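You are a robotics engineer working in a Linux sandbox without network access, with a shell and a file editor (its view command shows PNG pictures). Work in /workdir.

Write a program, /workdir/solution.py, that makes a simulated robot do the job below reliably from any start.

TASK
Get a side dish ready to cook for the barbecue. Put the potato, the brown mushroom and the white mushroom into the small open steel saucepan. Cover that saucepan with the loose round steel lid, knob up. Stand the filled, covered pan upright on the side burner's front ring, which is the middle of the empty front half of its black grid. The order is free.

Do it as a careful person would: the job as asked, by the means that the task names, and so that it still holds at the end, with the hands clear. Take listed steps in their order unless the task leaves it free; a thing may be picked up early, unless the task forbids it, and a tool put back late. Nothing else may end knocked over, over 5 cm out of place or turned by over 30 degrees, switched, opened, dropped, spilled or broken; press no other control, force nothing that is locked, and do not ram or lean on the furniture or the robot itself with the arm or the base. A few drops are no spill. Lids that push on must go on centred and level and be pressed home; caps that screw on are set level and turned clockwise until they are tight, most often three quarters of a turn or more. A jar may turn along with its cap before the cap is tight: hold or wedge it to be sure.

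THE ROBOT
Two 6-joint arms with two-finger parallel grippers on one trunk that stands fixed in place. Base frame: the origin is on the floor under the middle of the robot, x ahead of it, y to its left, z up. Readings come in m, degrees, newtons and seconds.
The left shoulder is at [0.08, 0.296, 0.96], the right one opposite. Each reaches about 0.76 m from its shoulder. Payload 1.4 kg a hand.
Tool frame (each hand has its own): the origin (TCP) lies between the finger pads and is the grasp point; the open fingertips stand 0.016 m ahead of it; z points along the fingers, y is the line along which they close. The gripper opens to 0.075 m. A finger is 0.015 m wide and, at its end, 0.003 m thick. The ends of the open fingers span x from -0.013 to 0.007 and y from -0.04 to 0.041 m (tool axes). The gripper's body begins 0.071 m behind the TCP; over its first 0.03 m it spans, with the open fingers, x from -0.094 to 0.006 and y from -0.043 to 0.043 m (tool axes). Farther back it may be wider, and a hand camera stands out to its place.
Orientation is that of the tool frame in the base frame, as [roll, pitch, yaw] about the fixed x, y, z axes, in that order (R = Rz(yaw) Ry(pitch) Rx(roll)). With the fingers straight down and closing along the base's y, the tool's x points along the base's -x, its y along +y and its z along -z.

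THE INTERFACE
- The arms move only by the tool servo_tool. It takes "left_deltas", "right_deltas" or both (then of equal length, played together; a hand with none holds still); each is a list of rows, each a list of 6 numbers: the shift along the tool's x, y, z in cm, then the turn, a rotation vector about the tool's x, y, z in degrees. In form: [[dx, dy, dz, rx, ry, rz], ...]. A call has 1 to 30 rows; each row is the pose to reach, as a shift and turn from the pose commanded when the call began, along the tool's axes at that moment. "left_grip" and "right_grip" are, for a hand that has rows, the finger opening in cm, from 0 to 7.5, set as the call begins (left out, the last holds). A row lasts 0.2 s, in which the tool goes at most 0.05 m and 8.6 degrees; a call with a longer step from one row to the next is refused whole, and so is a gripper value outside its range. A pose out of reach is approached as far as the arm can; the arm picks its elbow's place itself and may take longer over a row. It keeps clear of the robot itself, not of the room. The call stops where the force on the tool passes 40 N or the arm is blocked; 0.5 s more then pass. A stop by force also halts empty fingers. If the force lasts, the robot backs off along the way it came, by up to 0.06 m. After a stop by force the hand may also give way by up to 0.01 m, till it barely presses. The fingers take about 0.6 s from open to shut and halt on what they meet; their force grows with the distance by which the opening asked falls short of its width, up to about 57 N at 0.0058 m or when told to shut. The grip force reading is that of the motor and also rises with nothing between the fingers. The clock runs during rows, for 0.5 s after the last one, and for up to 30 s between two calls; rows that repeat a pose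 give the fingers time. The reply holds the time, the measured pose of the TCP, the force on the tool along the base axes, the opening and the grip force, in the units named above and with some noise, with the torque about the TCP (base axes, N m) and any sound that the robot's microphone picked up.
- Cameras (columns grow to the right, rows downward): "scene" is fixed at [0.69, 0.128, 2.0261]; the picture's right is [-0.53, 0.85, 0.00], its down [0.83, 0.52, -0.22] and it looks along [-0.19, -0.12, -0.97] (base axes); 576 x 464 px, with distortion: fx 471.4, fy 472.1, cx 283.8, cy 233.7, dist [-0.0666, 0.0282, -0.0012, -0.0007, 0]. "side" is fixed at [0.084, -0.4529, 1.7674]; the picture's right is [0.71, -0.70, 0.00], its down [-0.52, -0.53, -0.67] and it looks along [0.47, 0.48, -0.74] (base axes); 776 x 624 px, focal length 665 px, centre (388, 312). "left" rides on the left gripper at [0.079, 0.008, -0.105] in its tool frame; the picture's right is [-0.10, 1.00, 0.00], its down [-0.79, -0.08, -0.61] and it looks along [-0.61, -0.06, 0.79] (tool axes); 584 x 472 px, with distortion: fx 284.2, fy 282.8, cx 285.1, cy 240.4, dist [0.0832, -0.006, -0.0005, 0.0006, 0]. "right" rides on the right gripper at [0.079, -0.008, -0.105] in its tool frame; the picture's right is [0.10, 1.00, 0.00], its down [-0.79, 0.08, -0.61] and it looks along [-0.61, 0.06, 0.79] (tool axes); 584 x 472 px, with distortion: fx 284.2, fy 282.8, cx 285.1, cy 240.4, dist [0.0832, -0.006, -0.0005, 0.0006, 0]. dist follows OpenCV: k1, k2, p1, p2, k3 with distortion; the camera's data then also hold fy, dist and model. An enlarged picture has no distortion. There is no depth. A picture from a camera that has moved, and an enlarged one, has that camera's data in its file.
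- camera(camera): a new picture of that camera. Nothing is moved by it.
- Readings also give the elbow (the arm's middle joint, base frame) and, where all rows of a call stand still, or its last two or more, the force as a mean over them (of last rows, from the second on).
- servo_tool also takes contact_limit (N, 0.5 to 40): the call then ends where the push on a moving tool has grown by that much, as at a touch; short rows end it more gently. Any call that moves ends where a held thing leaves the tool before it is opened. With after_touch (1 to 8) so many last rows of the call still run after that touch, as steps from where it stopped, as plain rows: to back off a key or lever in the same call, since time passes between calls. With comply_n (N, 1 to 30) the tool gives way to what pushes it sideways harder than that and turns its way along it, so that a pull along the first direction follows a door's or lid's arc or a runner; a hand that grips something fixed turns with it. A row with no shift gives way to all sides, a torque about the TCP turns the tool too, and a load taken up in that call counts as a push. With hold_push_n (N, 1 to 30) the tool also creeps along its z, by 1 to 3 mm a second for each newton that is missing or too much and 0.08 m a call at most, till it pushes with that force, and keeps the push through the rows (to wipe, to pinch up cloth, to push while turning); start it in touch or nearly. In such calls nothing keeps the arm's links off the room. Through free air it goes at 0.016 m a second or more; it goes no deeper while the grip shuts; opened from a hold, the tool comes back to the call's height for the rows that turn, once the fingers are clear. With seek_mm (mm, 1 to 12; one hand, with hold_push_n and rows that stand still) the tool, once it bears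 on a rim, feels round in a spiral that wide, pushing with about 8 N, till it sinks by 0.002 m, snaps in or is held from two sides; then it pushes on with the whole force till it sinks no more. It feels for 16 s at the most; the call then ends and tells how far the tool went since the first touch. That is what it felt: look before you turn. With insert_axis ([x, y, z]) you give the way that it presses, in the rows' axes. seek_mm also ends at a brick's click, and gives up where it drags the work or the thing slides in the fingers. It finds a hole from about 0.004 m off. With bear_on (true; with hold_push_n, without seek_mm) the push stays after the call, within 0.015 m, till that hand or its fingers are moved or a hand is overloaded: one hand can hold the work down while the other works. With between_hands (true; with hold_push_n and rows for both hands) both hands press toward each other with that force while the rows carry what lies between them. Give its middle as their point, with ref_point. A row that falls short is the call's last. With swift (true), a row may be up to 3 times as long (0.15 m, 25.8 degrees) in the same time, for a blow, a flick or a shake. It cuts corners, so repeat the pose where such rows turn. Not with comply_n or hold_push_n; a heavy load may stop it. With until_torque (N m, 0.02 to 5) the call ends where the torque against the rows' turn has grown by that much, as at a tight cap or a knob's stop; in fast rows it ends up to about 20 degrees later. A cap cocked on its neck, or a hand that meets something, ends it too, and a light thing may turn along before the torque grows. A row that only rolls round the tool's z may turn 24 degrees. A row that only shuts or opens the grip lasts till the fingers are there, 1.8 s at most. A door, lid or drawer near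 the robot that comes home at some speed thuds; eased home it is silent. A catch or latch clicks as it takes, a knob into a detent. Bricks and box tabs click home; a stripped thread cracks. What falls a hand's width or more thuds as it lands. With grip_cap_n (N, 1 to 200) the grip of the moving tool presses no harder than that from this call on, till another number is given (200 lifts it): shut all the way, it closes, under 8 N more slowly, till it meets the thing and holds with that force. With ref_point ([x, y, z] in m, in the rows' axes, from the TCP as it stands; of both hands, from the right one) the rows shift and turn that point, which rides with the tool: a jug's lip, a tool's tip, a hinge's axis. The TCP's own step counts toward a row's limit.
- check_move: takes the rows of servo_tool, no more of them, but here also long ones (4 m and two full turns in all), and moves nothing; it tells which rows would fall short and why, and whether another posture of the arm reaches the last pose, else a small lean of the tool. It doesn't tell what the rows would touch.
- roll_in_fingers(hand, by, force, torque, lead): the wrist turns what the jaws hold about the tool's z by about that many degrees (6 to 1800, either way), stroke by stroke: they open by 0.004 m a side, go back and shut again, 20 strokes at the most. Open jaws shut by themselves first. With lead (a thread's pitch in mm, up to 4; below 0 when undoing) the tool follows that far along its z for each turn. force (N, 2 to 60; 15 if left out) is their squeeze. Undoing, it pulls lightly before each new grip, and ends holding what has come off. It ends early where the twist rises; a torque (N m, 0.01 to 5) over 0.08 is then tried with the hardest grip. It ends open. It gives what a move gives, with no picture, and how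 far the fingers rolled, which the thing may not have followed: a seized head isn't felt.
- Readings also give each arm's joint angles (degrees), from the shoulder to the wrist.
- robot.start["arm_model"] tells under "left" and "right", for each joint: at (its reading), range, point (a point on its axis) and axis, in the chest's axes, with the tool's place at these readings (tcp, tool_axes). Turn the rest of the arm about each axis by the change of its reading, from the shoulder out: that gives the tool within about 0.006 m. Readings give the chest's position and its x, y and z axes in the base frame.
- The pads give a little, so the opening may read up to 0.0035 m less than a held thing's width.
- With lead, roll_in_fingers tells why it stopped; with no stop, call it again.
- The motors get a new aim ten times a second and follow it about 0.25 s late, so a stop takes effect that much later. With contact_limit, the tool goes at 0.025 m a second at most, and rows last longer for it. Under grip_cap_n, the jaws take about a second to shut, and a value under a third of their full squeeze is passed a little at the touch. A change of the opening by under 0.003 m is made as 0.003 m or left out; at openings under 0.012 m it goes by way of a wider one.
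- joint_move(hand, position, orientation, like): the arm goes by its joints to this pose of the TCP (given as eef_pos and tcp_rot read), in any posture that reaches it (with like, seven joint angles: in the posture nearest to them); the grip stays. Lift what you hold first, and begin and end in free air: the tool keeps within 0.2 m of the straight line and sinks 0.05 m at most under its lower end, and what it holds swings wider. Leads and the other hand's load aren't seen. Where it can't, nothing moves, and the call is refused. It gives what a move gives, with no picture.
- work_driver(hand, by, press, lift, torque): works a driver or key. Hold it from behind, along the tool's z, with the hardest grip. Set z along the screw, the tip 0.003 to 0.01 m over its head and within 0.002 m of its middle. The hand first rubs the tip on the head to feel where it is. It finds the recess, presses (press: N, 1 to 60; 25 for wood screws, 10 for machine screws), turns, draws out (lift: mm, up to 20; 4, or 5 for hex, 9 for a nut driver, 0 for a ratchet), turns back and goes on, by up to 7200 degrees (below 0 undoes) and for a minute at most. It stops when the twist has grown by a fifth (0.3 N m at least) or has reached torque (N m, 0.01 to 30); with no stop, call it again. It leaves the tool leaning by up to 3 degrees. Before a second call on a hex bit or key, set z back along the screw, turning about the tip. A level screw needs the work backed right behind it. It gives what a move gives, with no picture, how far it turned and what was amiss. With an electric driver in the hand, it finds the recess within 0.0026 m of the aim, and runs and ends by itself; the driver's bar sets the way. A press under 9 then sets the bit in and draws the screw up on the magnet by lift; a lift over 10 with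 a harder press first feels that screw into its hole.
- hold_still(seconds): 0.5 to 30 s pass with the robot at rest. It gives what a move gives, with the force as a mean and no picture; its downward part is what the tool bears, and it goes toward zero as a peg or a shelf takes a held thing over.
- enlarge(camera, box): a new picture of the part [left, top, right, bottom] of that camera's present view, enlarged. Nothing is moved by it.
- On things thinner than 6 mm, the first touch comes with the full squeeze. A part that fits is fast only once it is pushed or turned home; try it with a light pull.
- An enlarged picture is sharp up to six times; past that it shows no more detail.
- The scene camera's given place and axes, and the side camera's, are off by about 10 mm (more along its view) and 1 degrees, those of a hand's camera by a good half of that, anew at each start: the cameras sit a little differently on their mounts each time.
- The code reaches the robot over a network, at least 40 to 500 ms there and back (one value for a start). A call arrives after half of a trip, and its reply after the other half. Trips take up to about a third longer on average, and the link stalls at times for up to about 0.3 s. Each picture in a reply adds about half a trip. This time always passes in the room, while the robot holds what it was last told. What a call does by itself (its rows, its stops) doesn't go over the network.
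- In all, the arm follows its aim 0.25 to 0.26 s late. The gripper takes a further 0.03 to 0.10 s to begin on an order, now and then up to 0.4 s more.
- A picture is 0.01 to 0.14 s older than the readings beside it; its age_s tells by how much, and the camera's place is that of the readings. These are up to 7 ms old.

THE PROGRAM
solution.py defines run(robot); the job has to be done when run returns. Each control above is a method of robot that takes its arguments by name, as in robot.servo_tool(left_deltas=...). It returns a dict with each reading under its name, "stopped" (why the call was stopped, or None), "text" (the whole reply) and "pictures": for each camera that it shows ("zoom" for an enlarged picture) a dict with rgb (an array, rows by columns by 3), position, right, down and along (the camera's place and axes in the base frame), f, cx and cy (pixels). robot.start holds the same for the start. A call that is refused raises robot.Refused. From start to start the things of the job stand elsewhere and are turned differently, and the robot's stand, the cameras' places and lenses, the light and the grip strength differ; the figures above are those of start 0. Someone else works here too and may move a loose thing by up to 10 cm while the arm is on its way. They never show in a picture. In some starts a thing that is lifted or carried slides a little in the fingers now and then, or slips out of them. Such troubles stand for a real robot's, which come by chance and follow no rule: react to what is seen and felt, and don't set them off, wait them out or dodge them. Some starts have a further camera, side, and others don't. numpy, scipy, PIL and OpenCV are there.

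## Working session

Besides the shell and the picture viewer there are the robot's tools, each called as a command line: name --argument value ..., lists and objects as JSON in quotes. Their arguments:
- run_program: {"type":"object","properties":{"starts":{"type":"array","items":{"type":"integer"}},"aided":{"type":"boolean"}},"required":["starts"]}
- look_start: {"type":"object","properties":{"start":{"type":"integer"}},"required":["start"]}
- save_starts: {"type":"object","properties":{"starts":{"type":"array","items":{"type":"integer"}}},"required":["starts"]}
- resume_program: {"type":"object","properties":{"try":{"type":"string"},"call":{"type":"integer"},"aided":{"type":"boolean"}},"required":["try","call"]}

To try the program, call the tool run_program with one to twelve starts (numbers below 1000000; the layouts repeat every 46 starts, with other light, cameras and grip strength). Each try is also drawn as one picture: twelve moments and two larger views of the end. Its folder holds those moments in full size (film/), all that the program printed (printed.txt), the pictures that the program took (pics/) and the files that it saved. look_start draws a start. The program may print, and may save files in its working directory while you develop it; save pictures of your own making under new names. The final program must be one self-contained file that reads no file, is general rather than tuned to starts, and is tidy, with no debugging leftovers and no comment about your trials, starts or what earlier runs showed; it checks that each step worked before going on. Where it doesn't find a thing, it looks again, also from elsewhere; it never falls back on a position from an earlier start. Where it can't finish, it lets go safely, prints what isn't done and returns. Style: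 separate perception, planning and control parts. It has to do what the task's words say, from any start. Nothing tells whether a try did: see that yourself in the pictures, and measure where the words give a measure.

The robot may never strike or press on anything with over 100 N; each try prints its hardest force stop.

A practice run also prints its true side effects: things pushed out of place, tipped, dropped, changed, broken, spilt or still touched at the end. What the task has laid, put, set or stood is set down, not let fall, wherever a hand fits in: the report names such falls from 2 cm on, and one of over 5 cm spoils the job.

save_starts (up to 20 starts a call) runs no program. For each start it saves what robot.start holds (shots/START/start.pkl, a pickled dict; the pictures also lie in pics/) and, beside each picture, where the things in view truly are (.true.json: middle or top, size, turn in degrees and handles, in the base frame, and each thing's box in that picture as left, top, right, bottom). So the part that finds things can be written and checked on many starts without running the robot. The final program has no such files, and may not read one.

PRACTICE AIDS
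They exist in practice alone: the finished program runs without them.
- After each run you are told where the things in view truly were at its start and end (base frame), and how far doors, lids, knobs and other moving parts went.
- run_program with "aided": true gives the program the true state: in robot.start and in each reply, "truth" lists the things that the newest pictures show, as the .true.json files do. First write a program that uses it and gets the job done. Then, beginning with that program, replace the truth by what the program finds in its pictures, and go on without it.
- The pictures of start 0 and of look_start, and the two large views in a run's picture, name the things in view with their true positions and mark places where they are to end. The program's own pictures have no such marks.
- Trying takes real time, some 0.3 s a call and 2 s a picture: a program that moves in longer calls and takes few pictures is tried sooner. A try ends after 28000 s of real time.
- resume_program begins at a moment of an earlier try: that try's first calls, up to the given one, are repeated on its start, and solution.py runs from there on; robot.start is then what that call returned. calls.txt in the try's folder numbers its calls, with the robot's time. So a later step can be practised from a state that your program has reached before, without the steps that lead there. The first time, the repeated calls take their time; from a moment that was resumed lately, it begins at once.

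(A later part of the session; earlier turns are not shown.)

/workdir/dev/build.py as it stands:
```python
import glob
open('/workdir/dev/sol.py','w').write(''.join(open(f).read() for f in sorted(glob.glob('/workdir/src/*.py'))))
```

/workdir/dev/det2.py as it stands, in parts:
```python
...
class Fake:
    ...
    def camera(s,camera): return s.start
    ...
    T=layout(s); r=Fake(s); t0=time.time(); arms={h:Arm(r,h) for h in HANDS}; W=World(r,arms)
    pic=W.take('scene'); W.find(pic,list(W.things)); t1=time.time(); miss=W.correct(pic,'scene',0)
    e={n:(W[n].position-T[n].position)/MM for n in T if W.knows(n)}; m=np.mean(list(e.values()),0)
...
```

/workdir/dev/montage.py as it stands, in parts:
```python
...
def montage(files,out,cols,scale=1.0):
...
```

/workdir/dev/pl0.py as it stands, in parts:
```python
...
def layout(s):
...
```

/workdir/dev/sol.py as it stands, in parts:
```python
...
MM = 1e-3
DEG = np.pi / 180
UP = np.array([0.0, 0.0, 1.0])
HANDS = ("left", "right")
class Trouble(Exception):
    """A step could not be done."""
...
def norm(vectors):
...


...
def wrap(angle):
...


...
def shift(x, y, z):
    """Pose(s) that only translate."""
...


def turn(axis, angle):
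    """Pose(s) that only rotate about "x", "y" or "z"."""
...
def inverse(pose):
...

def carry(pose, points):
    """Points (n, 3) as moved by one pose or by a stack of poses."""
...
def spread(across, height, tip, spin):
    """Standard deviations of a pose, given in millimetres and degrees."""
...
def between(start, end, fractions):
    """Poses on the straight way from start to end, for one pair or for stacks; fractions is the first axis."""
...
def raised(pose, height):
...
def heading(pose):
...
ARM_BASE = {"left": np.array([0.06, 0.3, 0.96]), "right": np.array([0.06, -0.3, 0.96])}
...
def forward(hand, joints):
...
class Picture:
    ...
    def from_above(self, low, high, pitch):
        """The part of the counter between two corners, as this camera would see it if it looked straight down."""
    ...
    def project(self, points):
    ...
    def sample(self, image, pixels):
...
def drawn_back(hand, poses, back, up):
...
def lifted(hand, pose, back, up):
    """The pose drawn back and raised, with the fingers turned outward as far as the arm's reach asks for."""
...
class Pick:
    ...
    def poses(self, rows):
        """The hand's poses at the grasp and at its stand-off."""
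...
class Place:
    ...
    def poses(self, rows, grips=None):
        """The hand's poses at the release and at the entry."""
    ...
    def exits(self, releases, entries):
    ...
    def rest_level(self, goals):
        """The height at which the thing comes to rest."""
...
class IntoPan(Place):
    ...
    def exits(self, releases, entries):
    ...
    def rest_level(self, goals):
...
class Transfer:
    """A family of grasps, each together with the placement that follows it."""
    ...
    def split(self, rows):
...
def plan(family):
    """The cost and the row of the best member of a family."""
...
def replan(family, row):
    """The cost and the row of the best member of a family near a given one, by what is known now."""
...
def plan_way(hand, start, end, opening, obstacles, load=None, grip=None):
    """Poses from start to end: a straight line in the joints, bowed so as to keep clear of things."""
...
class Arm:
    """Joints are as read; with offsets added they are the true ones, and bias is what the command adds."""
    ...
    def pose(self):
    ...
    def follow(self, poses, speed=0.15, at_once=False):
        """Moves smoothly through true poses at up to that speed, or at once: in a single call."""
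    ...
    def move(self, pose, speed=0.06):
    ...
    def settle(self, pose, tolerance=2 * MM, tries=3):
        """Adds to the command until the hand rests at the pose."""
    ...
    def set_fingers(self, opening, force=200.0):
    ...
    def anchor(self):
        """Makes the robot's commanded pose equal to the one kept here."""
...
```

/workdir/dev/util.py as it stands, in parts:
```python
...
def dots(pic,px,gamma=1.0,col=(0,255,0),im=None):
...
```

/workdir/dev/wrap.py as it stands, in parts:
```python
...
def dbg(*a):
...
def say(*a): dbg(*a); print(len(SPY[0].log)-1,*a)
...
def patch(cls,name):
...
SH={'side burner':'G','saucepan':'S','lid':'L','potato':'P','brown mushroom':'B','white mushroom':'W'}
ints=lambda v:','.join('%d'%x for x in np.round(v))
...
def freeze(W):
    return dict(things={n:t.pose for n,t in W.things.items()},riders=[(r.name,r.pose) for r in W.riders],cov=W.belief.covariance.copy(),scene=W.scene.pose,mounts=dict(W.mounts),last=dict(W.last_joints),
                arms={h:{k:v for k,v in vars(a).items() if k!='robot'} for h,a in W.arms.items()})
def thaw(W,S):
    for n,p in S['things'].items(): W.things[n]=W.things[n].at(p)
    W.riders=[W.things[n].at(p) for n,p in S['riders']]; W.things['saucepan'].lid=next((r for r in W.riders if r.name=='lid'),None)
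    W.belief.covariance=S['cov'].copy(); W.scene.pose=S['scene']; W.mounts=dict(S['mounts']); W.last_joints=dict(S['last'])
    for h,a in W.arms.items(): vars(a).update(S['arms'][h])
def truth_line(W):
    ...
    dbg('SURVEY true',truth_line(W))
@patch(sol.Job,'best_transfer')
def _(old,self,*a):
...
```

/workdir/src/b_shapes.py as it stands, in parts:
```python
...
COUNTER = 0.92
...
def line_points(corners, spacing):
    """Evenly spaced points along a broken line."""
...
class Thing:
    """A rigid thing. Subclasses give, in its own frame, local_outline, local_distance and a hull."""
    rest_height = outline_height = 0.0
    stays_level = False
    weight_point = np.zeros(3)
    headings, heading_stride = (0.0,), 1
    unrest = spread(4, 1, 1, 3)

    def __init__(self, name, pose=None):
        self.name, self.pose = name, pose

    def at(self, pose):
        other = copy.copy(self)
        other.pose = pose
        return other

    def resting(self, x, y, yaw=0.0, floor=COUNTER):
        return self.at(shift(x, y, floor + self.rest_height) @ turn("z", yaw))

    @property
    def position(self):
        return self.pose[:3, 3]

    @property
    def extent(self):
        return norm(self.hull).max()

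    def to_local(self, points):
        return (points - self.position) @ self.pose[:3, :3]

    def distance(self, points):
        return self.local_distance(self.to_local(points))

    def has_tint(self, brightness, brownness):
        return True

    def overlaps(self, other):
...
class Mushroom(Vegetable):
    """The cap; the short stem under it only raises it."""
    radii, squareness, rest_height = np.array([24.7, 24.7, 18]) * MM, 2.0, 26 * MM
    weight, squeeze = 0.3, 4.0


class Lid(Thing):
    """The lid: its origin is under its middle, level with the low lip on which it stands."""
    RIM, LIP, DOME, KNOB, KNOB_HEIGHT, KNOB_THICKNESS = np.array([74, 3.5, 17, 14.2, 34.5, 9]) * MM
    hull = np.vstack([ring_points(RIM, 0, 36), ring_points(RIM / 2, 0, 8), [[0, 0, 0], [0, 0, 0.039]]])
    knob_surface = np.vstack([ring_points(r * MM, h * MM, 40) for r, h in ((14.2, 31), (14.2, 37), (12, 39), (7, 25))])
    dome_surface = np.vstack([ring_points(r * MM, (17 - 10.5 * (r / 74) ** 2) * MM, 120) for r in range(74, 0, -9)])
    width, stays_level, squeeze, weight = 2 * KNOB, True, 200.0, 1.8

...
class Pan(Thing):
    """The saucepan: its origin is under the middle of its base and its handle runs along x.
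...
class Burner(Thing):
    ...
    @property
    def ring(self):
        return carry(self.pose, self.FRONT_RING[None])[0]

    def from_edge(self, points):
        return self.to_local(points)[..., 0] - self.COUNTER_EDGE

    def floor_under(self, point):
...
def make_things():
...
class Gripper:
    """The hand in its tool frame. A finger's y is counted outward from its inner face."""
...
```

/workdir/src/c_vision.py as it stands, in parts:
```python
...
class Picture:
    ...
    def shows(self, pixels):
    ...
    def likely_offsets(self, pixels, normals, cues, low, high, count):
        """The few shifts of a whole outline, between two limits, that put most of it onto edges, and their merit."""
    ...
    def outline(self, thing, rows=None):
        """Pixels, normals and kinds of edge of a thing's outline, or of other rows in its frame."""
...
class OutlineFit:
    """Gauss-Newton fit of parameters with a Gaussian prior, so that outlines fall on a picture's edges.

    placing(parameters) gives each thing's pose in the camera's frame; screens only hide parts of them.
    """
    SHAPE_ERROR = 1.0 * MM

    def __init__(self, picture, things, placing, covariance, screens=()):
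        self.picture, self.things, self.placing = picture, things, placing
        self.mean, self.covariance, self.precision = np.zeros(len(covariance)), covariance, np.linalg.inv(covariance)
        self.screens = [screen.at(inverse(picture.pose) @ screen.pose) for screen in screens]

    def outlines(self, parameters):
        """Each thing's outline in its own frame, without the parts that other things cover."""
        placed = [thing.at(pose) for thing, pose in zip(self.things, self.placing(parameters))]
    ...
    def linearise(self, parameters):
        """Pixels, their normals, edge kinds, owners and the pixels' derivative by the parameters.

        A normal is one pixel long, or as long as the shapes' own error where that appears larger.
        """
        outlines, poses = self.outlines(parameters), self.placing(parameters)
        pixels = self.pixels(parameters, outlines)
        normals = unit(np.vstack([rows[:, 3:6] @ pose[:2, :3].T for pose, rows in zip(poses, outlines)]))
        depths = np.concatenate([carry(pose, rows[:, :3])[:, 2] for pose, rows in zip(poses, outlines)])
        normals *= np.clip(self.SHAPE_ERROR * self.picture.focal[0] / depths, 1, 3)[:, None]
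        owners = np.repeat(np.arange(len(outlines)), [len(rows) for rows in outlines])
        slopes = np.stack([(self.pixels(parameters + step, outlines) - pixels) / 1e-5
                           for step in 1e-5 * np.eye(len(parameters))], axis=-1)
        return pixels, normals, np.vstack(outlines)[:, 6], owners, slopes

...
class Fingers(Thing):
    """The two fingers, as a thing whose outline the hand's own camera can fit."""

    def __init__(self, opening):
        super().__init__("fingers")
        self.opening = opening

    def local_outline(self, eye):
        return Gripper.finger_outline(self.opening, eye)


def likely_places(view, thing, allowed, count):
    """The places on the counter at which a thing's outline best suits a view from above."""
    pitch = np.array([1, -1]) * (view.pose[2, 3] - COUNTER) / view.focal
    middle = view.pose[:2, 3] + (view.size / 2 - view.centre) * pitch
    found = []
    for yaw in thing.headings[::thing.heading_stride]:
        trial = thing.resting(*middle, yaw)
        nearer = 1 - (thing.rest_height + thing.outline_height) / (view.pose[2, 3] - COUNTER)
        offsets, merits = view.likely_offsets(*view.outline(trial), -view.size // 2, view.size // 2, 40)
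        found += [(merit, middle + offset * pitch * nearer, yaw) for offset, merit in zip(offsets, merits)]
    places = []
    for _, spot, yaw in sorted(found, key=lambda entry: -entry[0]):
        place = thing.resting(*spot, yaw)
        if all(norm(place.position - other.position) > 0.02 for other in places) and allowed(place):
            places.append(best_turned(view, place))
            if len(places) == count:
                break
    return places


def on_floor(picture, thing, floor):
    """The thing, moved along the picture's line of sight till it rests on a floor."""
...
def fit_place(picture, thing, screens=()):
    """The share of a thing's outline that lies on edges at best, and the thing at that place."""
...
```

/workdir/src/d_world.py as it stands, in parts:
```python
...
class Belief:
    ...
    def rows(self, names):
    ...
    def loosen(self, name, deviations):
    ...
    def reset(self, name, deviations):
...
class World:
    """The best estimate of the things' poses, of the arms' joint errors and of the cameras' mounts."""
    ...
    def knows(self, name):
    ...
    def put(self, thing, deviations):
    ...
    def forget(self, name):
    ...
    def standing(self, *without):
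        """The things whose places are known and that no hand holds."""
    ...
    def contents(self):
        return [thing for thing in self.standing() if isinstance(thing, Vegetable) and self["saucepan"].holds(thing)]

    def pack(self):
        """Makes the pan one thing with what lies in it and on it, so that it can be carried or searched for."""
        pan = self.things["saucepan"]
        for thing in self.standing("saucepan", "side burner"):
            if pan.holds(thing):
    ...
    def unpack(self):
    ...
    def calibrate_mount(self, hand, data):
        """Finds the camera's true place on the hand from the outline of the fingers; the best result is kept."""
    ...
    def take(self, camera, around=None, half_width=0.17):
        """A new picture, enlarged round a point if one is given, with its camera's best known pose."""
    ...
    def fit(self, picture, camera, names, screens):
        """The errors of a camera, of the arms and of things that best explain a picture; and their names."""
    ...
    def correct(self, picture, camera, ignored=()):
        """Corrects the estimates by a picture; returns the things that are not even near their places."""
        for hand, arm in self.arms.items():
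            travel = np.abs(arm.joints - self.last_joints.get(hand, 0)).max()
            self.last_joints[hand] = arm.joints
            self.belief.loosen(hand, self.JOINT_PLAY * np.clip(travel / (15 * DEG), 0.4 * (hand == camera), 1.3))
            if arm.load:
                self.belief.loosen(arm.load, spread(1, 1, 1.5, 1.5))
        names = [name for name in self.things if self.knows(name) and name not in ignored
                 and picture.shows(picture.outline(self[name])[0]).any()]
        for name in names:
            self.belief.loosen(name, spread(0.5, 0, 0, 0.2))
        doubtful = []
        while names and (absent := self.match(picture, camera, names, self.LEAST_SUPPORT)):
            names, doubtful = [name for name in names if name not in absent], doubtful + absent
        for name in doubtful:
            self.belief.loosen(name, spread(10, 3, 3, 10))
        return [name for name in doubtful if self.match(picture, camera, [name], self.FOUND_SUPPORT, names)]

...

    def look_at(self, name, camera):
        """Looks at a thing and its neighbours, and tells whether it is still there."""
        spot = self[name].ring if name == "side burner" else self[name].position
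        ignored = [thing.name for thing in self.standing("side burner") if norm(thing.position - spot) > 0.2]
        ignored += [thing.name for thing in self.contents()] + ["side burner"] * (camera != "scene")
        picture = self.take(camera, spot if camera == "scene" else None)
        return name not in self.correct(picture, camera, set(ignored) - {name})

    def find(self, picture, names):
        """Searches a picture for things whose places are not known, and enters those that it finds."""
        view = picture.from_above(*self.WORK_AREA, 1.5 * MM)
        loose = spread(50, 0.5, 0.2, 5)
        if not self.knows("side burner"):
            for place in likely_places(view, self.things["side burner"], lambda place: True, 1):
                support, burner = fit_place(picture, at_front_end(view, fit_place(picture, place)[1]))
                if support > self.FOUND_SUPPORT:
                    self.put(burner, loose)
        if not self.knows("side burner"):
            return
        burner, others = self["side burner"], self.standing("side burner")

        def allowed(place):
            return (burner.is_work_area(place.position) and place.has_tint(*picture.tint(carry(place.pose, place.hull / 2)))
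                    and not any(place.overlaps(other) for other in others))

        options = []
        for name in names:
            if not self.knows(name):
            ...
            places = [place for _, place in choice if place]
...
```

```bash
cd /workdir; python3 - <<'E'
p='src/b_shapes.py'; s=open(p).read()
s=s.replace('''    unrest = spread(4, 1, 1, 3)
''','''    unrest, roughness = spread(4, 1, 1, 3), 1.0 * MM
''')
s=s.replace('''    def has_tint(self, brightness, brownness):
        return True
''','''    def tumbled(self):
        """The shape to expect once the thing may have rolled."""
        return self

    def has_tint(self, brightness, brownness):
        return True
''')
s=s.replace('''    weight, squeeze = 0.3, 4.0
''','''    weight, squeeze = 0.3, 4.0

    def tumbled(self):
        return TumbledMushroom(self.name, self.brown).at(self.pose)


class TumbledMushroom(Mushroom):
    """A mushroom that lies in any way is roughly a ball."""
    radii, rest_height, roughness = np.full(3, 22.5 * MM), 22.5 * MM, 2.2 * MM
''')
open(p,'w').write(s)

p='src/c_vision.py'; s=open(p).read()
s=s.replace("    SHAPE_ERROR = 1.0 * MM\n","")
s=s.replace('''        depths = np.concatenate([carry(pose, rows[:, :3])[:, 2] for pose, rows in zip(poses, outlines)])
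        normals *= np.clip(self.SHAPE_ERROR * self.picture.focal[0] / depths, 1, 3)[:, None]
''','''        angles = [thing.roughness / carry(pose, rows[:, :3])[:, 2] for thing, pose, rows in zip(self.things, poses, outlines)]
        normals *= np.clip(self.picture.focal[0] * np.concatenate(angles), 1, 3)[:, None]
''')
s=s.replace('''    """The two fingers, as a thing whose outline the hand's own camera can fit."""
''','''    """The two fingers, as a thing whose outline the hand's own camera can fit."""
    roughness = 0.0
''')
a=s.index("def likely_places"); b=s.index("    places = []")
s=s[:a]+'''def likely_places(view, thing, allowed, count):
    """The places on the counter at which a thing's outline best suits a view from above.

    The lower the camera, the smaller are the tiles over which one outline holds.
    """
    height = view.pose[2, 3] - COUNTER
    pitch, nearer = np.array([1, -1]) * height / view.focal, 1 - (thing.rest_height + thing.outline_height) / height
    tiles = 1 if height > 0.6 else 10
    reach, found = view.size / (2 * tiles * nearer), []
    for tile, yaw in itertools.product(np.ndindex(tiles, tiles), thing.headings[::thing.heading_stride]):
        middle = view.pose[:2, 3] + (view.size * (np.array(tile) + 0.5) / tiles - view.centre) * pitch
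        pixels, normals, cues = view.outline(thing.resting(*middle, yaw))
        if tiles == 1 or view.shows(pixels).mean() > 0.5:
            offsets, merits = view.likely_offsets(pixels, normals, cues, -reach, reach, 40)
            found += [(merit, middle + offset * pitch * nearer, yaw) for offset, merit in zip(offsets, merits)]
'''+s[b:]
open(p,'w').write(s)

p='src/d_world.py'; s=open(p).read()
s=s.replace('''        return [thing for thing in self.standing() if isinstance(thing, Vegetable) and self["saucepan"].holds(thing)]
''','''        return [thing for thing in self.standing()
                if isinstance(thing, Vegetable) and self.knows("saucepan") and self["saucepan"].holds(thing)]

    def unknown(self):
        return [name for name in self.things if not self.knows(name) and all(name != rider.name for rider in self.riders)]
''')
s=s.replace('''    def find(self, picture, names):
        """Searches a picture for things whose places are not known, and enters those that it finds."""
''','''    def find(self, picture):
        """Searches a picture for things whose places are not known, and enters those that it finds."""
''')
s=s.replace('''        for name in names:
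            if not self.knows(name):
                fits = [fit_place(picture, on_floor(picture, place, burner.floor_under(place.position)), others)
                        for place in likely_places(view, self.things[name], allowed, 3)]
                options.append([(0, None)] + [(support, place) for support, place in fits if support > self.FOUND_SUPPORT])
''','''        for name in self.unknown():
            fits = [fit_place(picture, on_floor(picture, place, burner.floor_under(place.position)), others)
                    for place in likely_places(view, self.things[name], allowed, 3)]
            options.append([(0, None)] + [(support, place) for support, place in fits if support > self.FOUND_SUPPORT])
''')
s+='''
    def search(self, picture, camera):
        """Checks the known things in a picture and searches it for the others."""
        missing = self.correct(picture, camera, self.out_of_sight(camera)) if camera == "scene" else []
        missing = [name for name in missing if name in [thing.name for thing in self.standing("side burner")]]
        if "saucepan" in missing:
            self.pack()
        for name in missing:
            self.forget(name)
        if self.unknown():
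            self.find(picture)
            if self.knows("saucepan") and all(arm.load != "saucepan" for arm in self.arms.values()):
                self.unpack()
            self.correct(picture, camera, self.out_of_sight(camera))

    def check_contents(self):
        """Looks into the pan from above, and forgets the vegetables that turn out not to be in it."""
        for name in self.correct(self.take("scene", self["saucepan"].position), "scene"):
            if isinstance(self[name], Vegetable) and self[name] in self.standing():
                self.forget(name)
'''
s=s.replace('''        ignored += [thing.name for thing in self.contents()] + ["side burner"] * (camera != "scene")
        picture = self.take(camera, spot if camera == "scene" else None)
        return name not in self.correct(picture, camera, set(ignored) - {name})
''','''        picture = self.take(camera, spot if camera == "scene" else None)
        return name not in self.correct(picture, camera, {*ignored, *self.out_of_sight(camera)} - {name})
''')
s=s.replace('''    def look_at(self''','''    def out_of_sight(self, camera):
        """What a camera can't make out well enough to go by."""
        return [thing.name for thing in self.contents()] + ["side burner"] * (camera != "scene")

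    def look_at(self''')
s=s.replace('''        spot = self[name].ring if name == "side burner" else self[name].position
''','''        spot = self[name].spot
''')
open(p,'w').write(s)

p='src/b_shapes.py'; s=open(p).read()
s=s.replace('''    @property
    def extent(self):''','''    @property
    def spot(self):
        """The point at which to look."""
        return self.position

    @property
    def extent(self):''')
s=s.replace('''    def ring(self):
        return carry(self.pose, self.FRONT_RING[None])[0]
''','''    def ring(self):
        return carry(self.pose, self.FRONT_RING[None])[0]

    spot = ring
''')
open(p,'w').write(s)
E
cat > src/g_job.py <<'E'


class Worker:
    """One hand at work: it takes things up and sets them down, guided by the cameras."""
    LOOKOUT = np.array([0, -20, 90, 82, 0, 0]) * DEG
    WORST_COST = 150

    def __init__(self, world, hand):
        self.world, self.hand, self.arm = world, hand, world.arms[hand]
        self.way_out, self.opening, self.swing = None, Gripper.WIDE, 0.0

    def wake(self):
        """Brings the hand up to its lookout and calibrates its camera."""
        arm, world = self.arm, self.world
        world.calibrate_mount(self.hand, world.robot.start["pictures"][self.hand])
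        if arm.pose[2, 3] < 0.97:
            arm.move(drawn_back(self.hand, arm.pose, 0.02, 0.985 - arm.pose[2, 3]), 0.12)
        self.park()
        world.calibrate_mount(self.hand, world.robot.camera(camera=self.hand)["pictures"][self.hand])

    def way(self, start, end):
        arm, world = self.arm, self.world
        load = world.things.get(arm.load)
        return plan_way(self.hand, start, end, round(arm.opening, 2), world.standing(), load, arm.grip)[1]

    def park(self, swing=0.0):
        self.arm.bias, self.way_out = np.zeros(6), None
        self.arm.follow(self.way(self.arm.pose, forward(self.hand, self.LOOKOUT + [swing, 0, 0, 0, 0, 0])), 0.2)
        self.arm.anchor()

    def step_aside(self, angle):
        """Swings the arm outward about its base, so that it hides other things and sees other things."""
        arm, swing = self.arm, angle if self.hand == "left" else -angle
        if not arm.load:
            self.park(swing)
        elif arm.load != "saucepan":
            base = shift(*ARM_BASE[self.hand])
            high = lifted(self.hand, arm.pose, 0.01, max(COUNTER + 0.19 - arm.pose[2, 3], 0))
            arm.move(high)
            arm.follow(base @ turn("z", np.linspace(0, swing, 12)) @ inverse(base) @ high, 0.1)

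    def watch(self, name, overhead=False):
        seen = [self.world.look_at(name, camera) for camera in [self.hand] + ["scene"] * overhead]
        if not all(seen):
            raise Trouble(f"the {name} is not where it was")

    def revise(self, family, row):
        cost, row = replan(family, row)
        if cost > self.WORST_COST:
            raise Trouble("the planned move is no longer possible")
        return row

    def go(self, pose, speed=0.05):
        self.arm.move(pose, speed)
        self.arm.settle(pose)

    def holds(self, name):
        return 0.68 < self.arm.opening / self.world[name].width < 1.25

    def take_up(self, transfer, row):
        """Grips the thing and returns the row of its placement."""
        arm, name = self.arm, transfer.pick.name

        def stage(fraction):
            grasp, stand_off = transfer.pick.poses(transfer.split(row)[0][None])
            return between(stand_off[0], grasp[0], [fraction])[0]

        self.opening = transfer.pick.opening
        arm.set_fingers(self.opening)
        way = self.way(arm.pose, stage(0))
        arm.follow(way[:max(np.argmax(norm(way[:, :3, 3] - way[-1, :3, 3]) < 0.08), 2)])
        self.watch(name, overhead=True)
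        row = self.revise(transfer, row)
        arm.follow(self.way(arm.pose, stage(0)), 0.1)
        arm.settle(stage(0))
        self.watch(name, overhead=True)
        row = self.revise(transfer, row)
        self.way_out = stage(0)
        for fraction in (0.5, 1):
            self.go(stage(fraction))
            self.watch(name)
        arm.settle(stage(1))
        self.grip(name)
        return transfer.split(row)[1]

    def grip(self, name):
        arm, world = self.arm, self.world
        arm.set_fingers(0, world[name].squeeze)
        if not self.holds(name):
            raise Trouble(f"the fingers did not close on the {name}")
        if name == "saucepan":
            world.pack()
        arm.grip, arm.load = inverse(arm.pose) @ world[name].pose, name
        world.belief.reset(name, spread(3, 3, 3, 3))
        world.look_at(name, self.hand)

    def carry_to(self, place, row):
        """Lifts the thing and takes it to the entry of its place; a heavy one without a halt."""
        arm, thing = self.arm, self.world[self.arm.load]
        cost, row = plan(place) if row is None else replan(place, row)
        if cost > 4:
            cost, row = min((cost, row), plan(place), key=lambda option: option[0])
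        heavy = thing.weight > 5
        clear = lifted(self.hand, arm.pose, 0.005, 0.065 if heavy else 0.035)
        way = np.vstack([between(arm.pose, clear, np.linspace(0, 0.9, 8)), self.way(clear, place.poses(row[None])[1][0])])
        arm.weight, arm.weight_point = thing.weight, carry(arm.grip, thing.weight_point[None])[0]
        self.way_out = None
        arm.follow(way, 0.1, at_once=heavy)
        return row

    def set_down(self, place, row):
        arm, world, name = self.arm, self.world, self.arm.load

        def stage(fraction):
            release, entry = place.poses(row[None])
            return between(entry[0], release[0], [fraction])[0]

        for fraction in (0, 0.5, 0.85, 1):
            if not self.holds(name):
                raise Trouble(f"the {name} has slipped out")
            self.watch(place.base, overhead=fraction == 0 or place.base == "side burner")
            if fraction < 1:
                row = self.revise(place, row)
                self.way_out = stage(0)
                self.go(stage(fraction))
        goal, self.way_out = stage(1), place.exits(stage(1), stage(0))
        if place.rest_level(world[name].pose) < (goal @ arm.grip)[2, 3] - 4 * MM:
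            self.go(goal, 0.03)
        else:
            arm.weight = 0.0
            arm.move(raised(goal, -6 * MM), 0.02)
        self.opening = max(place.opening, arm.opening + place.LOOSENING)
        self.let_go(place.rest_level(world[name].pose))
        arm.move(self.way_out)

    def let_go(self, level):
        """Opens the fingers; the thing is expected at that level under them."""
        arm, world = self.arm, self.world
        thing = world[arm.load].tumbled()
        arm.load, arm.weight = None, 0.0
        world.put(thing.resting(*thing.position[:2], heading(thing.pose), level - thing.rest_height), thing.unrest)
        world.unpack()
        arm.set_fingers(self.opening)

    def recover(self):
        """After trouble: finds out whether the hand still holds its thing, and backs away."""
        arm, world = self.arm, self.world
        if arm.load:
            thing = world[arm.load]
            arm.set_fingers(0, thing.squeeze)
            if not self.holds(thing.name):
                self.let_go(world["side burner"].floor_under(thing.position) + thing.rest_height)
        else:
            arm.set_fingers(self.opening)
        way_out, self.way_out = self.way_out, None
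        if way_out is not None:
            arm.move(way_out)
        if not arm.load:
            self.park()


# ----------------------------------------------------------------------------------------------
# The job
# ----------------------------------------------------------------------------------------------

class Job:
    MOST_STEPS, GOOD_COST = 12, 4

    def __init__(self, robot):
        self.world = World(robot, {hand: Arm(robot, hand) for hand in HANDS})
        self.workers = {hand: Worker(self.world, hand) for hand in HANDS}

    def survey(self):
        """Finds all things; where one is not found, the arms step aside and the hands' cameras help."""
        world, fresh = self.world, bool(self.world.unknown())
        for thing in world.standing("side burner"):
            world.belief.loosen(thing.name, spread(2, 0, 0, 2))
        for angle in np.array([0, 25, -20]) * DEG:
            for worker in self.workers.values():
                if angle:
                    worker.step_aside(angle)
            world.search(world.take("scene"), "scene")
            if world.knows("saucepan"):
                world.check_contents()
            for hand in HANDS:
                if angle and world.unknown():
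                    world.search(world.take(hand), hand)
            if not world.unknown():
                break
        else:
            raise RuntimeError(f"not found: {world.unknown()}")
        for hand in HANDS * fresh:
            world.look_at("saucepan", hand)

    def open_steps(self):
        """The things of which one has to be moved next, each with the kind of its place."""
        world, pan = self.world, self.world["saucepan"]
        held = [arm.load for arm in world.arms.values()]
        inside = [thing.name for thing in world.contents()]
        if "saucepan" in held:
            return [("saucepan", OnRing)]
        if "potato" not in inside:
            return [("potato", PotatoIntoPan)]
        outside = [name for name in ("brown mushroom", "white mushroom") if name not in inside]
        if outside:
            return [(name, MushroomIntoPan) for name in outside]
        if norm(world["lid"].position - pan.position - Pan.HEIGHT * UP) > 8 * MM:
            return [("lid", OnPan)]
        if norm(pan.position - world["side burner"].ring) > 20 * MM:
            return [("saucepan", OnRing)]
        return []

    def best_transfer(self, steps):
        options = []
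        for name, place_kind in steps:
            for hand in sorted(HANDS, key=lambda hand: norm(self.world[name].position - ARM_BASE[hand])):
                if norm(self.world[name].position - ARM_BASE[hand]) < 0.8 and all(o[0] > self.GOOD_COST for o in options):
                    transfer = Transfer(self.world, hand, name, place_kind)
                    options.append((*plan(transfer), transfer))
        return min(options, key=lambda option: option[0])

    def run(self):
        for worker in self.workers.values():
            worker.wake()
        for _ in range(self.MOST_STEPS):
            self.survey()
            steps = self.open_steps()
            if not steps:
                return
            worker = next((worker for worker in self.workers.values() if worker.arm.load), None)
            try:
                if worker:
                    place, row = dict(steps)[worker.arm.load](self.world, worker.hand, worker.arm.load), None
                else:
                    cost, row, transfer = self.best_transfer(steps)
                    worker, place = self.workers[transfer.pick.hand], transfer.place
                    row = worker.take_up(transfer, row)
                worker.set_down(place, worker.carry_to(place, row))
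                worker.park()
            except Trouble as trouble:
                print(trouble)
                worker.recover()


def run(robot):
    Job(robot).run()
E
python3 - <<'E'
p='/workdir/dev/wrap.py'; s=open(p).read()
s=s.replace("return dict(things={n:t.pose for n,t in W.things.items()},","return dict(things={n:t.pose for n,t in W.things.items()},tumbled=[n for n,t in W.things.items() if isinstance(t,TumbledMushroom)],")
s=s.replace("    for n,p in S['things'].items(): W.things[n]=W.things[n].at(p)\n","    for n,p in S['things'].items():\n        if n in S.get('tumbled',[]): W.things[n]=BALLS[n].at(p)\n        else: W.things[n]=BASE[n].at(p)\n")
s=s.replace("def thaw(","BASE=make_things(); BALLS={n:t.tumbled() for n,t in BASE.items()}\ndef thaw(")
s=s.replace("@patch(sol.Job,'best_transfer')","""@patch(sol.Worker,'recover')
def _(old,self):
    say('RECOVER',sys.exc_info()[1]); old(self)
@patch(sol,'fit_place')
def _(old,pic,thing,*a,**k):
    out=old(pic,thing,*a,**k); dbg('   cand',SH[thing.name],'%.2f'%out[0],ints(out[1].position/MM),'y%d'%(heading(out[1].pose)/DEG)); return out
@patch(sol.Job,'best_transfer')""")
open(p,'w').write(s)
p='/workdir/dev/det2.py'; s=open(p).read()
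s=s.replace("W.find(pic,list(W.things)); t1=time.time(); miss=W.correct(pic,'scene',0)","W.find(pic); t1=time.time(); miss=W.correct(pic,'scene')")
open(p,'w').write(s)
E
sed -i 's/                print(trouble)\n//' src/g_job.py; python3 dev/build.py; (python3 dev/det2.py 0 18 > /tmp/a.txt & python3 dev/det2.py 18 36 > /tmp/b.txt; wait); cat /tmp/a.txt /tmp/b.txt | cut -c1-170
```

```text
0 [] [] [1. 3. 0.] sau -1,1 pot -2,0 lid -2,-2 sid 3,0 bro 1,0 whi 1,0 yaw [np.float64(-0.4), np.float64(-0.6), np.float64(-12.0)] 2.6 0.6
1 [] [] [-15.  16.   0.] sau -2,-2 pot 3,-4 lid 6,-2 sid -2,7 bro -3,-1 whi -1,2 yaw [np.float64(1.2), np.float64(1.3), np.float64(-5.9)] 2.6 0.6
2 [] [] [ 4. -4.  0.] sau 0,-1 pot -1,-1 lid 1,-2 sid 0,2 bro 0,1 whi 1,0 yaw [np.float64(-0.0), np.float64(-0.8), np.float64(-8.9)] 2.5 0.6
3 [] [] [-4.  1. -0.] sau -2,-1 pot -2,1 lid 0,-1 sid 2,0 bro 1,0 whi 1,0 yaw [np.float64(-0.3), np.float64(-0.6), np.float64(-3.5)] 2.6 0.6
4 [] [] [-8. -2.  0.] sau 1,0 pot 2,0 lid 2,-1 sid -2,2 bro -1,-1 whi -1,0 yaw [np.float64(0.4), np.float64(0.0), np.float64(-9.2)] 2.6 0.6
5 [] [] [18. -0. -0.] sau -3,-1 pot 3,0 lid 5,-2 sid -3,3 bro -1,0 whi -1,0 yaw [np.float64(0.7), np.float64(-0.0), np.float64(-8.0)] 2.5 0.6
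6 [] [] [ 13. -61.  -0.] sau 159,-241 pot -33,49 lid -40,43 sid -26,47 bro -30,51 whi -31,51 yaw [np.float64(-0.9), np.float64(8.1), np.float64(-5.7)] 2.6 0.5
7 [] [] [-5. -1.  0.] sau 0,0 pot -3,1 lid -2,0 sid 3,-2 bro 1,0 whi 1,0 yaw [np.float64(-0.4), np.float64(-0.1), np.float64(0.3)] 2.6 0.6
8 [] [] [-12. -14.   0.] sau -2,1 pot -2,1 lid -1,-2 sid 3,-1 bro 0,1 whi 0,1 yaw [np.float64(-0.5), np.float64(-0.7), np.float64(-9.0)] 2.6 0.6
9 [] [] [-19.  -1.  -0.] sau -1,-1 pot 2,1 lid 5,0 sid -4,0 bro 0,-2 whi -1,1 yaw [np.float64(0.6), np.float64(0.7), np.float64(0.4)] 2.5 0.6
10 [] [] [-10.   1.  -0.] sau -3,3 pot 0,-1 lid 3,-1 sid 0,0 bro 0,-1 whi 0,0 yaw [np.float64(0.2), np.float64(1.2), np.float64(0.3)] 2.6 0.6
11 [] [] [12.  4.  0.] sau -4,-2 pot 0,0 lid -3,-4 sid 5,1 bro 1,3 whi 1,2 yaw [np.float64(-0.5), np.float64(-1.2), np.float64(-7.2)] 2.6 0.6
12 [] [] [13. -5. -0.] sau -1,-1 pot -1,1 lid 3,-1 sid -1,0 bro 0,0 whi 0,0 yaw [np.float64(0.3), np.float64(-0.8), np.float64(-1.9)] 2.6 0.6
13 [] [] [23. 11. -0.] sau -2,1 pot -6,2 lid -6,-3 sid 10,-3 bro 2,2 whi 2,1 yaw [np.float64(-1.3), np.float64(-1.4), np.float64(-8.3)] 2.5 0.6
14 [] [] [-1.  4. -0.] sau -1,1 pot -1,0 lid -2,-2 sid 3,0 bro 0,1 whi 1,0 yaw [np.float64(-0.4), np.float64(-0.4), np.float64(-10.3)] 2.5 0.6
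15 [] [] [-9. -1.  0.] sau 0,-1 pot -2,2 lid -3,-1 sid 3,-1 bro 1,1 whi 1,-1 yaw [np.float64(-0.6), np.float64(-1.2), np.float64(-2.4)] 2.6 0.6
16 [] [] [ 8. 13. -0.] sau -1,0 pot -1,-1 lid -1,0 sid 2,-1 bro 1,1 whi 0,1 yaw [np.float64(-0.4), np.float64(-0.2), np.float64(-7.7)] 2.6 0.6
17 [] [] [-7. -7. -0.] sau 1,1 pot -3,0 lid -1,-2 sid 2,1 bro 0,1 whi 1,0 yaw [np.float64(-0.3), np.float64(-0.9), np.float64(-10.6)] 2.6 0.6
18 [] [] [-24.  10.  -0.] sau 0,-1 pot 0,0 lid 1,1 sid 0,0 bro -1,0 whi 0,1 yaw [np.float64(0.1), np.float64(0.1), np.float64(-0.7)] 2.7 0.6
19 [] [] [-18.  -9.  -0.] sau 0,0 pot 2,-2 lid 3,0 sid -3,1 bro -1,0 whi -1,0 yaw [np.float64(0.4), np.float64(0.1), np.float64(-7.0)] 2.5 0.6
20 [] [] [ 3. -9.  0.] sau 0,-1 pot -3,1 lid -1,-1 sid 2,-1 bro 0,1 whi 1,1 yaw [np.float64(-0.4), np.float64(-0.8), np.float64(-1.8)] 2.5 0.6
21 [] [] [ 7. -0.  0.] sau -6,-1 pot -1,1 lid 2,-2 sid 3,1 bro 1,0 whi 1,1 yaw [np.float64(-0.1), np.float64(-0.2), np.float64(-3.4)] 2.5 0.6
22 [] [] [ 0. -3. -0.] sau -4,-4 pot 4,0 lid 7,2 sid -5,2 bro -1,-1 whi -1,1 yaw [np.float64(1.2), np.float64(0.4), np.float64(-2.3)] 2.6 0.6
23 [] [] [ 2. -8. -0.] sau 0,-2 pot 2,3 lid 5,0 sid -5,1 bro -1,-2 whi -1,0 yaw [np.float64(0.8), np.float64(0.2), np.float64(-0.9)] 2.6 0.6
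24 [] [] [11.  1. -0.] sau -3,-1 pot -2,1 lid 0,0 sid 2,-2 bro 3,0 whi 0,1 yaw [np.float64(-0.2), np.float64(-1.1), np.float64(-4.3)] 2.6 0.6
25 [] [] [-7.  2. -0.] sau -2,0 pot 2,0 lid 2,-1 sid 0,1 bro -1,-1 whi -1,1 yaw [np.float64(0.2), np.float64(0.2), np.float64(-9.3)] 2.7 0.6
26 [] [] [-7. -4. -0.] sau 2,-3 pot -1,1 lid 0,-2 sid 1,2 bro -1,1 whi 0,0 yaw [np.float64(-0.3), np.float64(-2.0), np.float64(-11.6)] 2.6 0.6
27 [] [] [17.  1.  0.] sau -2,1 pot 0,0 lid 3,-1 sid -1,0 bro 0,0 whi 0,0 yaw [np.float64(0.3), np.float64(0.1), np.float64(-8.7)] 2.6 0.6
28 [] [] [-2. -3. -0.] sau -2,-3 pot -1,1 lid 3,-1 sid -1,1 bro 0,1 whi 1,1 yaw [np.float64(0.2), np.float64(-0.9), np.float64(-1.5)] 2.5 0.6
29 [] [] [-3. -9. -0.] sau 0,-2 pot 0,2 lid -2,-1 sid 2,-1 bro -1,1 whi 0,1 yaw [np.float64(-0.4), np.float64(-1.8), np.float64(-9.0)] 2.6 0.6
30 [] [] [ 13. -18.  -0.] sau -1,0 pot 1,0 lid 1,-4 sid 0,2 bro 0,1 whi 0,1 yaw [np.float64(-0.1), np.float64(-1.2), np.float64(-3.9)] 2.6 0.6
31 [] [] [  6. -10.   0.] sau 0,1 pot 2,-4 lid 7,-2 sid -7,4 bro -2,0 whi -1,1 yaw [np.float64(1.1), np.float64(0.4), np.float64(-13.5)] 2.6 0.6
32 [] [] [ 5. -9. -0.] sau -5,3 pot 0,1 lid 1,-2 sid 2,-1 bro 1,-1 whi 1,0 yaw [np.float64(0.1), np.float64(-0.7), np.float64(-3.2)] 2.5 0.6
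33 [] [] [-7. -9.  0.] sau -2,4 pot -3,0 lid -1,-4 sid 5,-2 bro 0,1 whi 1,1 yaw [np.float64(-0.5), np.float64(-0.1), np.float64(-2.8)] 2.6 0.6
34 [] [] [-11. -16.   0.] sau -5,-2 pot 6,1 lid 8,0 sid -5,2 bro -2,-1 whi -2,0 yaw [np.float64(1.0), np.float64(1.2), np.float64(-6.8)] 2.6 0.6
35 [] [] [-18. -12.  -0.] sau 0,1 pot -2,0 lid -2,-2 sid 4,-1 bro 0,2 whi 0,1 yaw [np.float64(-0.5), np.float64(-1.2), np.float64(-7.5)] 2.5 0.6
```

```bash
cd /workdir; cat > dev/det4.py <<'E'
from det2 import *
s=int(sys.argv[1]); T=layout(s); r=Fake(s); arms={h:Arm(r,h) for h in HANDS}; W=World(r,arms)
pic=W.take('scene'); view=pic.from_above(*W.WORK_AREA,1.5*MM); im=pic.rgb[...,::-1].copy()
for k,p in enumerate(likely_places(view,W.things['saucepan'],lambda p:True,4)):
    sup,f=fit_place(pic,p); print(round(sup,2),f.position,heading(p.pose)/DEG,heading(f.pose)/DEG)
    im=dots(pic,pic.outline(f)[0],col=[(0,0,255),(0,255,0),(255,0,0),(0,255,255)][k],im=im)
print(T['saucepan'].position,heading(T['saucepan'].pose)/DEG)
u=pic.project(T['saucepan'].position[None])[0].astype(int)
crop=lambda im:cv2.resize(im[max(u[1]-150,0):u[1]+90,max(u[0]-190,0):u[0]+110],None,fx=2.4,fy=2.4,interpolation=cv2.INTER_CUBIC)
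montage([crop(pic.rgb[...,::-1]),crop(im)],'pics/m.jpg',2)
E
python3 dev/det4.py 6
```

```text
0.66 [ 0.67 -0.33  0.92] 22.500000000000004 21.097557770802773
0.61 [ 0.48 -0.04  0.92] 112.5 113.28713215750048
0.51 [0.5  0.09 0.92] 105.0 106.15035992796373
0.52 [0.47 0.15 0.92] 6.0 7.014587781585896
[ 0.5  -0.03  0.92] -167.0
```

View /workdir/pics/m.jpg

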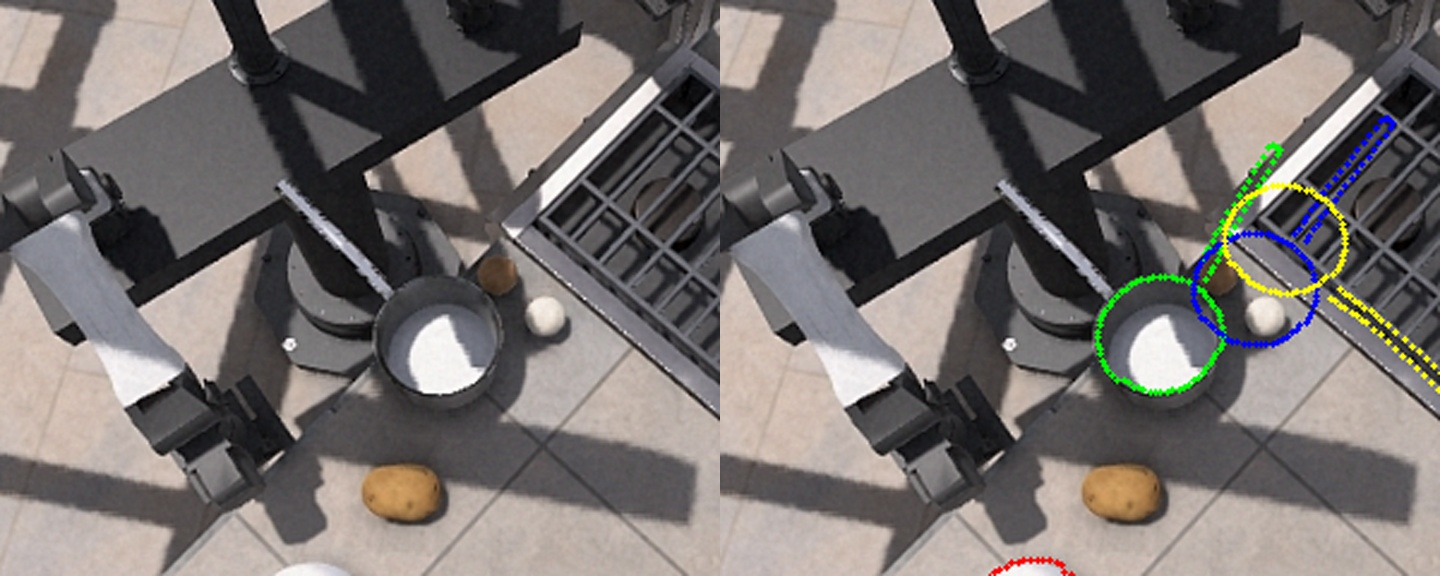

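```bash
cd /workdir; cat > dev/det5.py <<'E'
from det2 import *
def ridge(view,pan):
    line=line_points(Pan.HANDLE,.006)[3:-1]; across=np.arange(-24,25,2)*MM
    pts=(line[:,None]+across[:,None]*[0,1,0]).reshape(-1,3)
    poses=shift(*pan.position)@turn('z',Pan.headings)
    v=view.sample(view.channels[...,0],view.project(carry(poses,pts))).reshape(len(poses),len(line),-1)
    v=cv2.blur(v.transpose(1,0,2).reshape(len(line),-1),(1,3)).reshape(len(line),len(poses),-1).transpose(1,0,2)
    c=(v[...,5:-7]+v[...,6:-6]+v[...,7:-5])/3; r=np.minimum(c-v[...,:-12],c-v[...,12:])
    return np.clip(r,-.1,.25).mean(1).max(1)
def edges(view,pan,cue):
    out=[]
    for y in Pan.headings:
        t=pan.resting(*pan.position[:2],y); p,n,c=view.outline(t); p,n,c=p[64:104],n[64:104],c[64:104]*0+cue
        out.append(view.likely_offsets(p,n,c,[-6,-6],[6,6],1)[1].sum())
    return np.array(out)
for s in range(int(sys.argv[1]),int(sys.argv[2])):
    T=layout(s); r=Fake(s); arms={h:Arm(r,h) for h in HANDS}; W=World(r,arms)
    pic=W.take('scene'); view=pic.from_above(*W.WORK_AREA,1.5*MM); t=T['saucepan']
    p=min(likely_places(view,W.things['saucepan'],lambda p:norm(p.position-t.position)<.05,1),key=lambda p:norm(p.position-t.position))
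    good=np.abs(wrap(Pan.headings-heading(t.pose)))<10*DEG
    print(s,' | '.join('%.2f %.2f'%(v[good].max(),v[~good].max()) for v in (ridge(view,p),edges(view,p,ANY_EDGE),edges(view,p,SHADOW_OUTSIDE))))
E
(python3 dev/det5.py 0 18 > /tmp/a.txt & python3 dev/det5.py 18 36 > /tmp/b.txt; wait); paste /tmp/a.txt /tmp/b.txt
```

```text
0 0.25 0.05 | 0.46 0.37 | 0.46 0.33	18 0.24 0.08 | 0.53 0.31 | 0.52 0.23
1 0.25 0.06 | 0.59 0.33 | 0.59 0.25	19 0.25 0.10 | 0.56 0.34 | 0.56 0.27
2 0.10 0.04 | 0.44 0.28 | 0.42 0.24	20 0.23 0.05 | 0.50 0.34 | 0.44 0.29
3 0.25 0.04 | 0.70 0.31 | 0.68 0.26	21 0.25 0.05 | 0.67 0.30 | 0.67 0.23
4 0.14 0.05 | 0.47 0.29 | 0.39 0.22	22 0.24 0.10 | 0.67 0.34 | 0.64 0.27
5 0.16 0.05 | 0.61 0.36 | 0.61 0.26	23 0.25 0.06 | 0.69 0.29 | 0.69 0.25
6 0.25 0.16 | 0.27 0.33 | 0.27 0.27	24 0.25 0.11 | 0.62 0.35 | 0.62 0.30
7 0.17 0.04 | 0.38 0.31 | 0.35 0.26	25 0.24 0.05 | 0.62 0.32 | 0.62 0.26
8 0.25 0.02 | 0.52 0.29 | 0.52 0.23	26 0.23 0.03 | 0.54 0.30 | 0.54 0.25
9 0.19 0.03 | 0.36 0.30 | 0.36 0.24	27 0.23 0.03 | 0.47 0.29 | 0.47 0.23
10 0.22 0.07 | 0.56 0.31 | 0.53 0.25	28 0.17 0.05 | 0.38 0.31 | 0.32 0.27
11 0.25 0.13 | 0.70 0.29 | 0.70 0.25	29 0.18 0.08 | 0.48 0.29 | 0.47 0.26
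12 0.17 0.06 | 0.42 0.33 | 0.39 0.26	30 0.21 0.05 | 0.42 0.36 | 0.42 0.33
13 0.25 0.07 | 0.57 0.33 | 0.57 0.26	31 0.08 0.04 | 0.33 0.30 | 0.31 0.29
14 0.25 0.06 | 0.60 0.29 | 0.60 0.23	32 0.25 0.08 | 0.66 0.30 | 0.66 0.24
15 0.23 0.07 | 0.44 0.38 | 0.40 0.29	33 0.25 0.04 | 0.68 0.31 | 0.68 0.28
16 0.20 0.04 | 0.45 0.29 | 0.41 0.24	34 0.24 0.08 | 0.57 0.28 | 0.57 0.23
17 0.14 0.04 | 0.41 0.28 | 0.40 0.22	35 0.25 0.05 | 0.57 0.30 | 0.57 0.24
```

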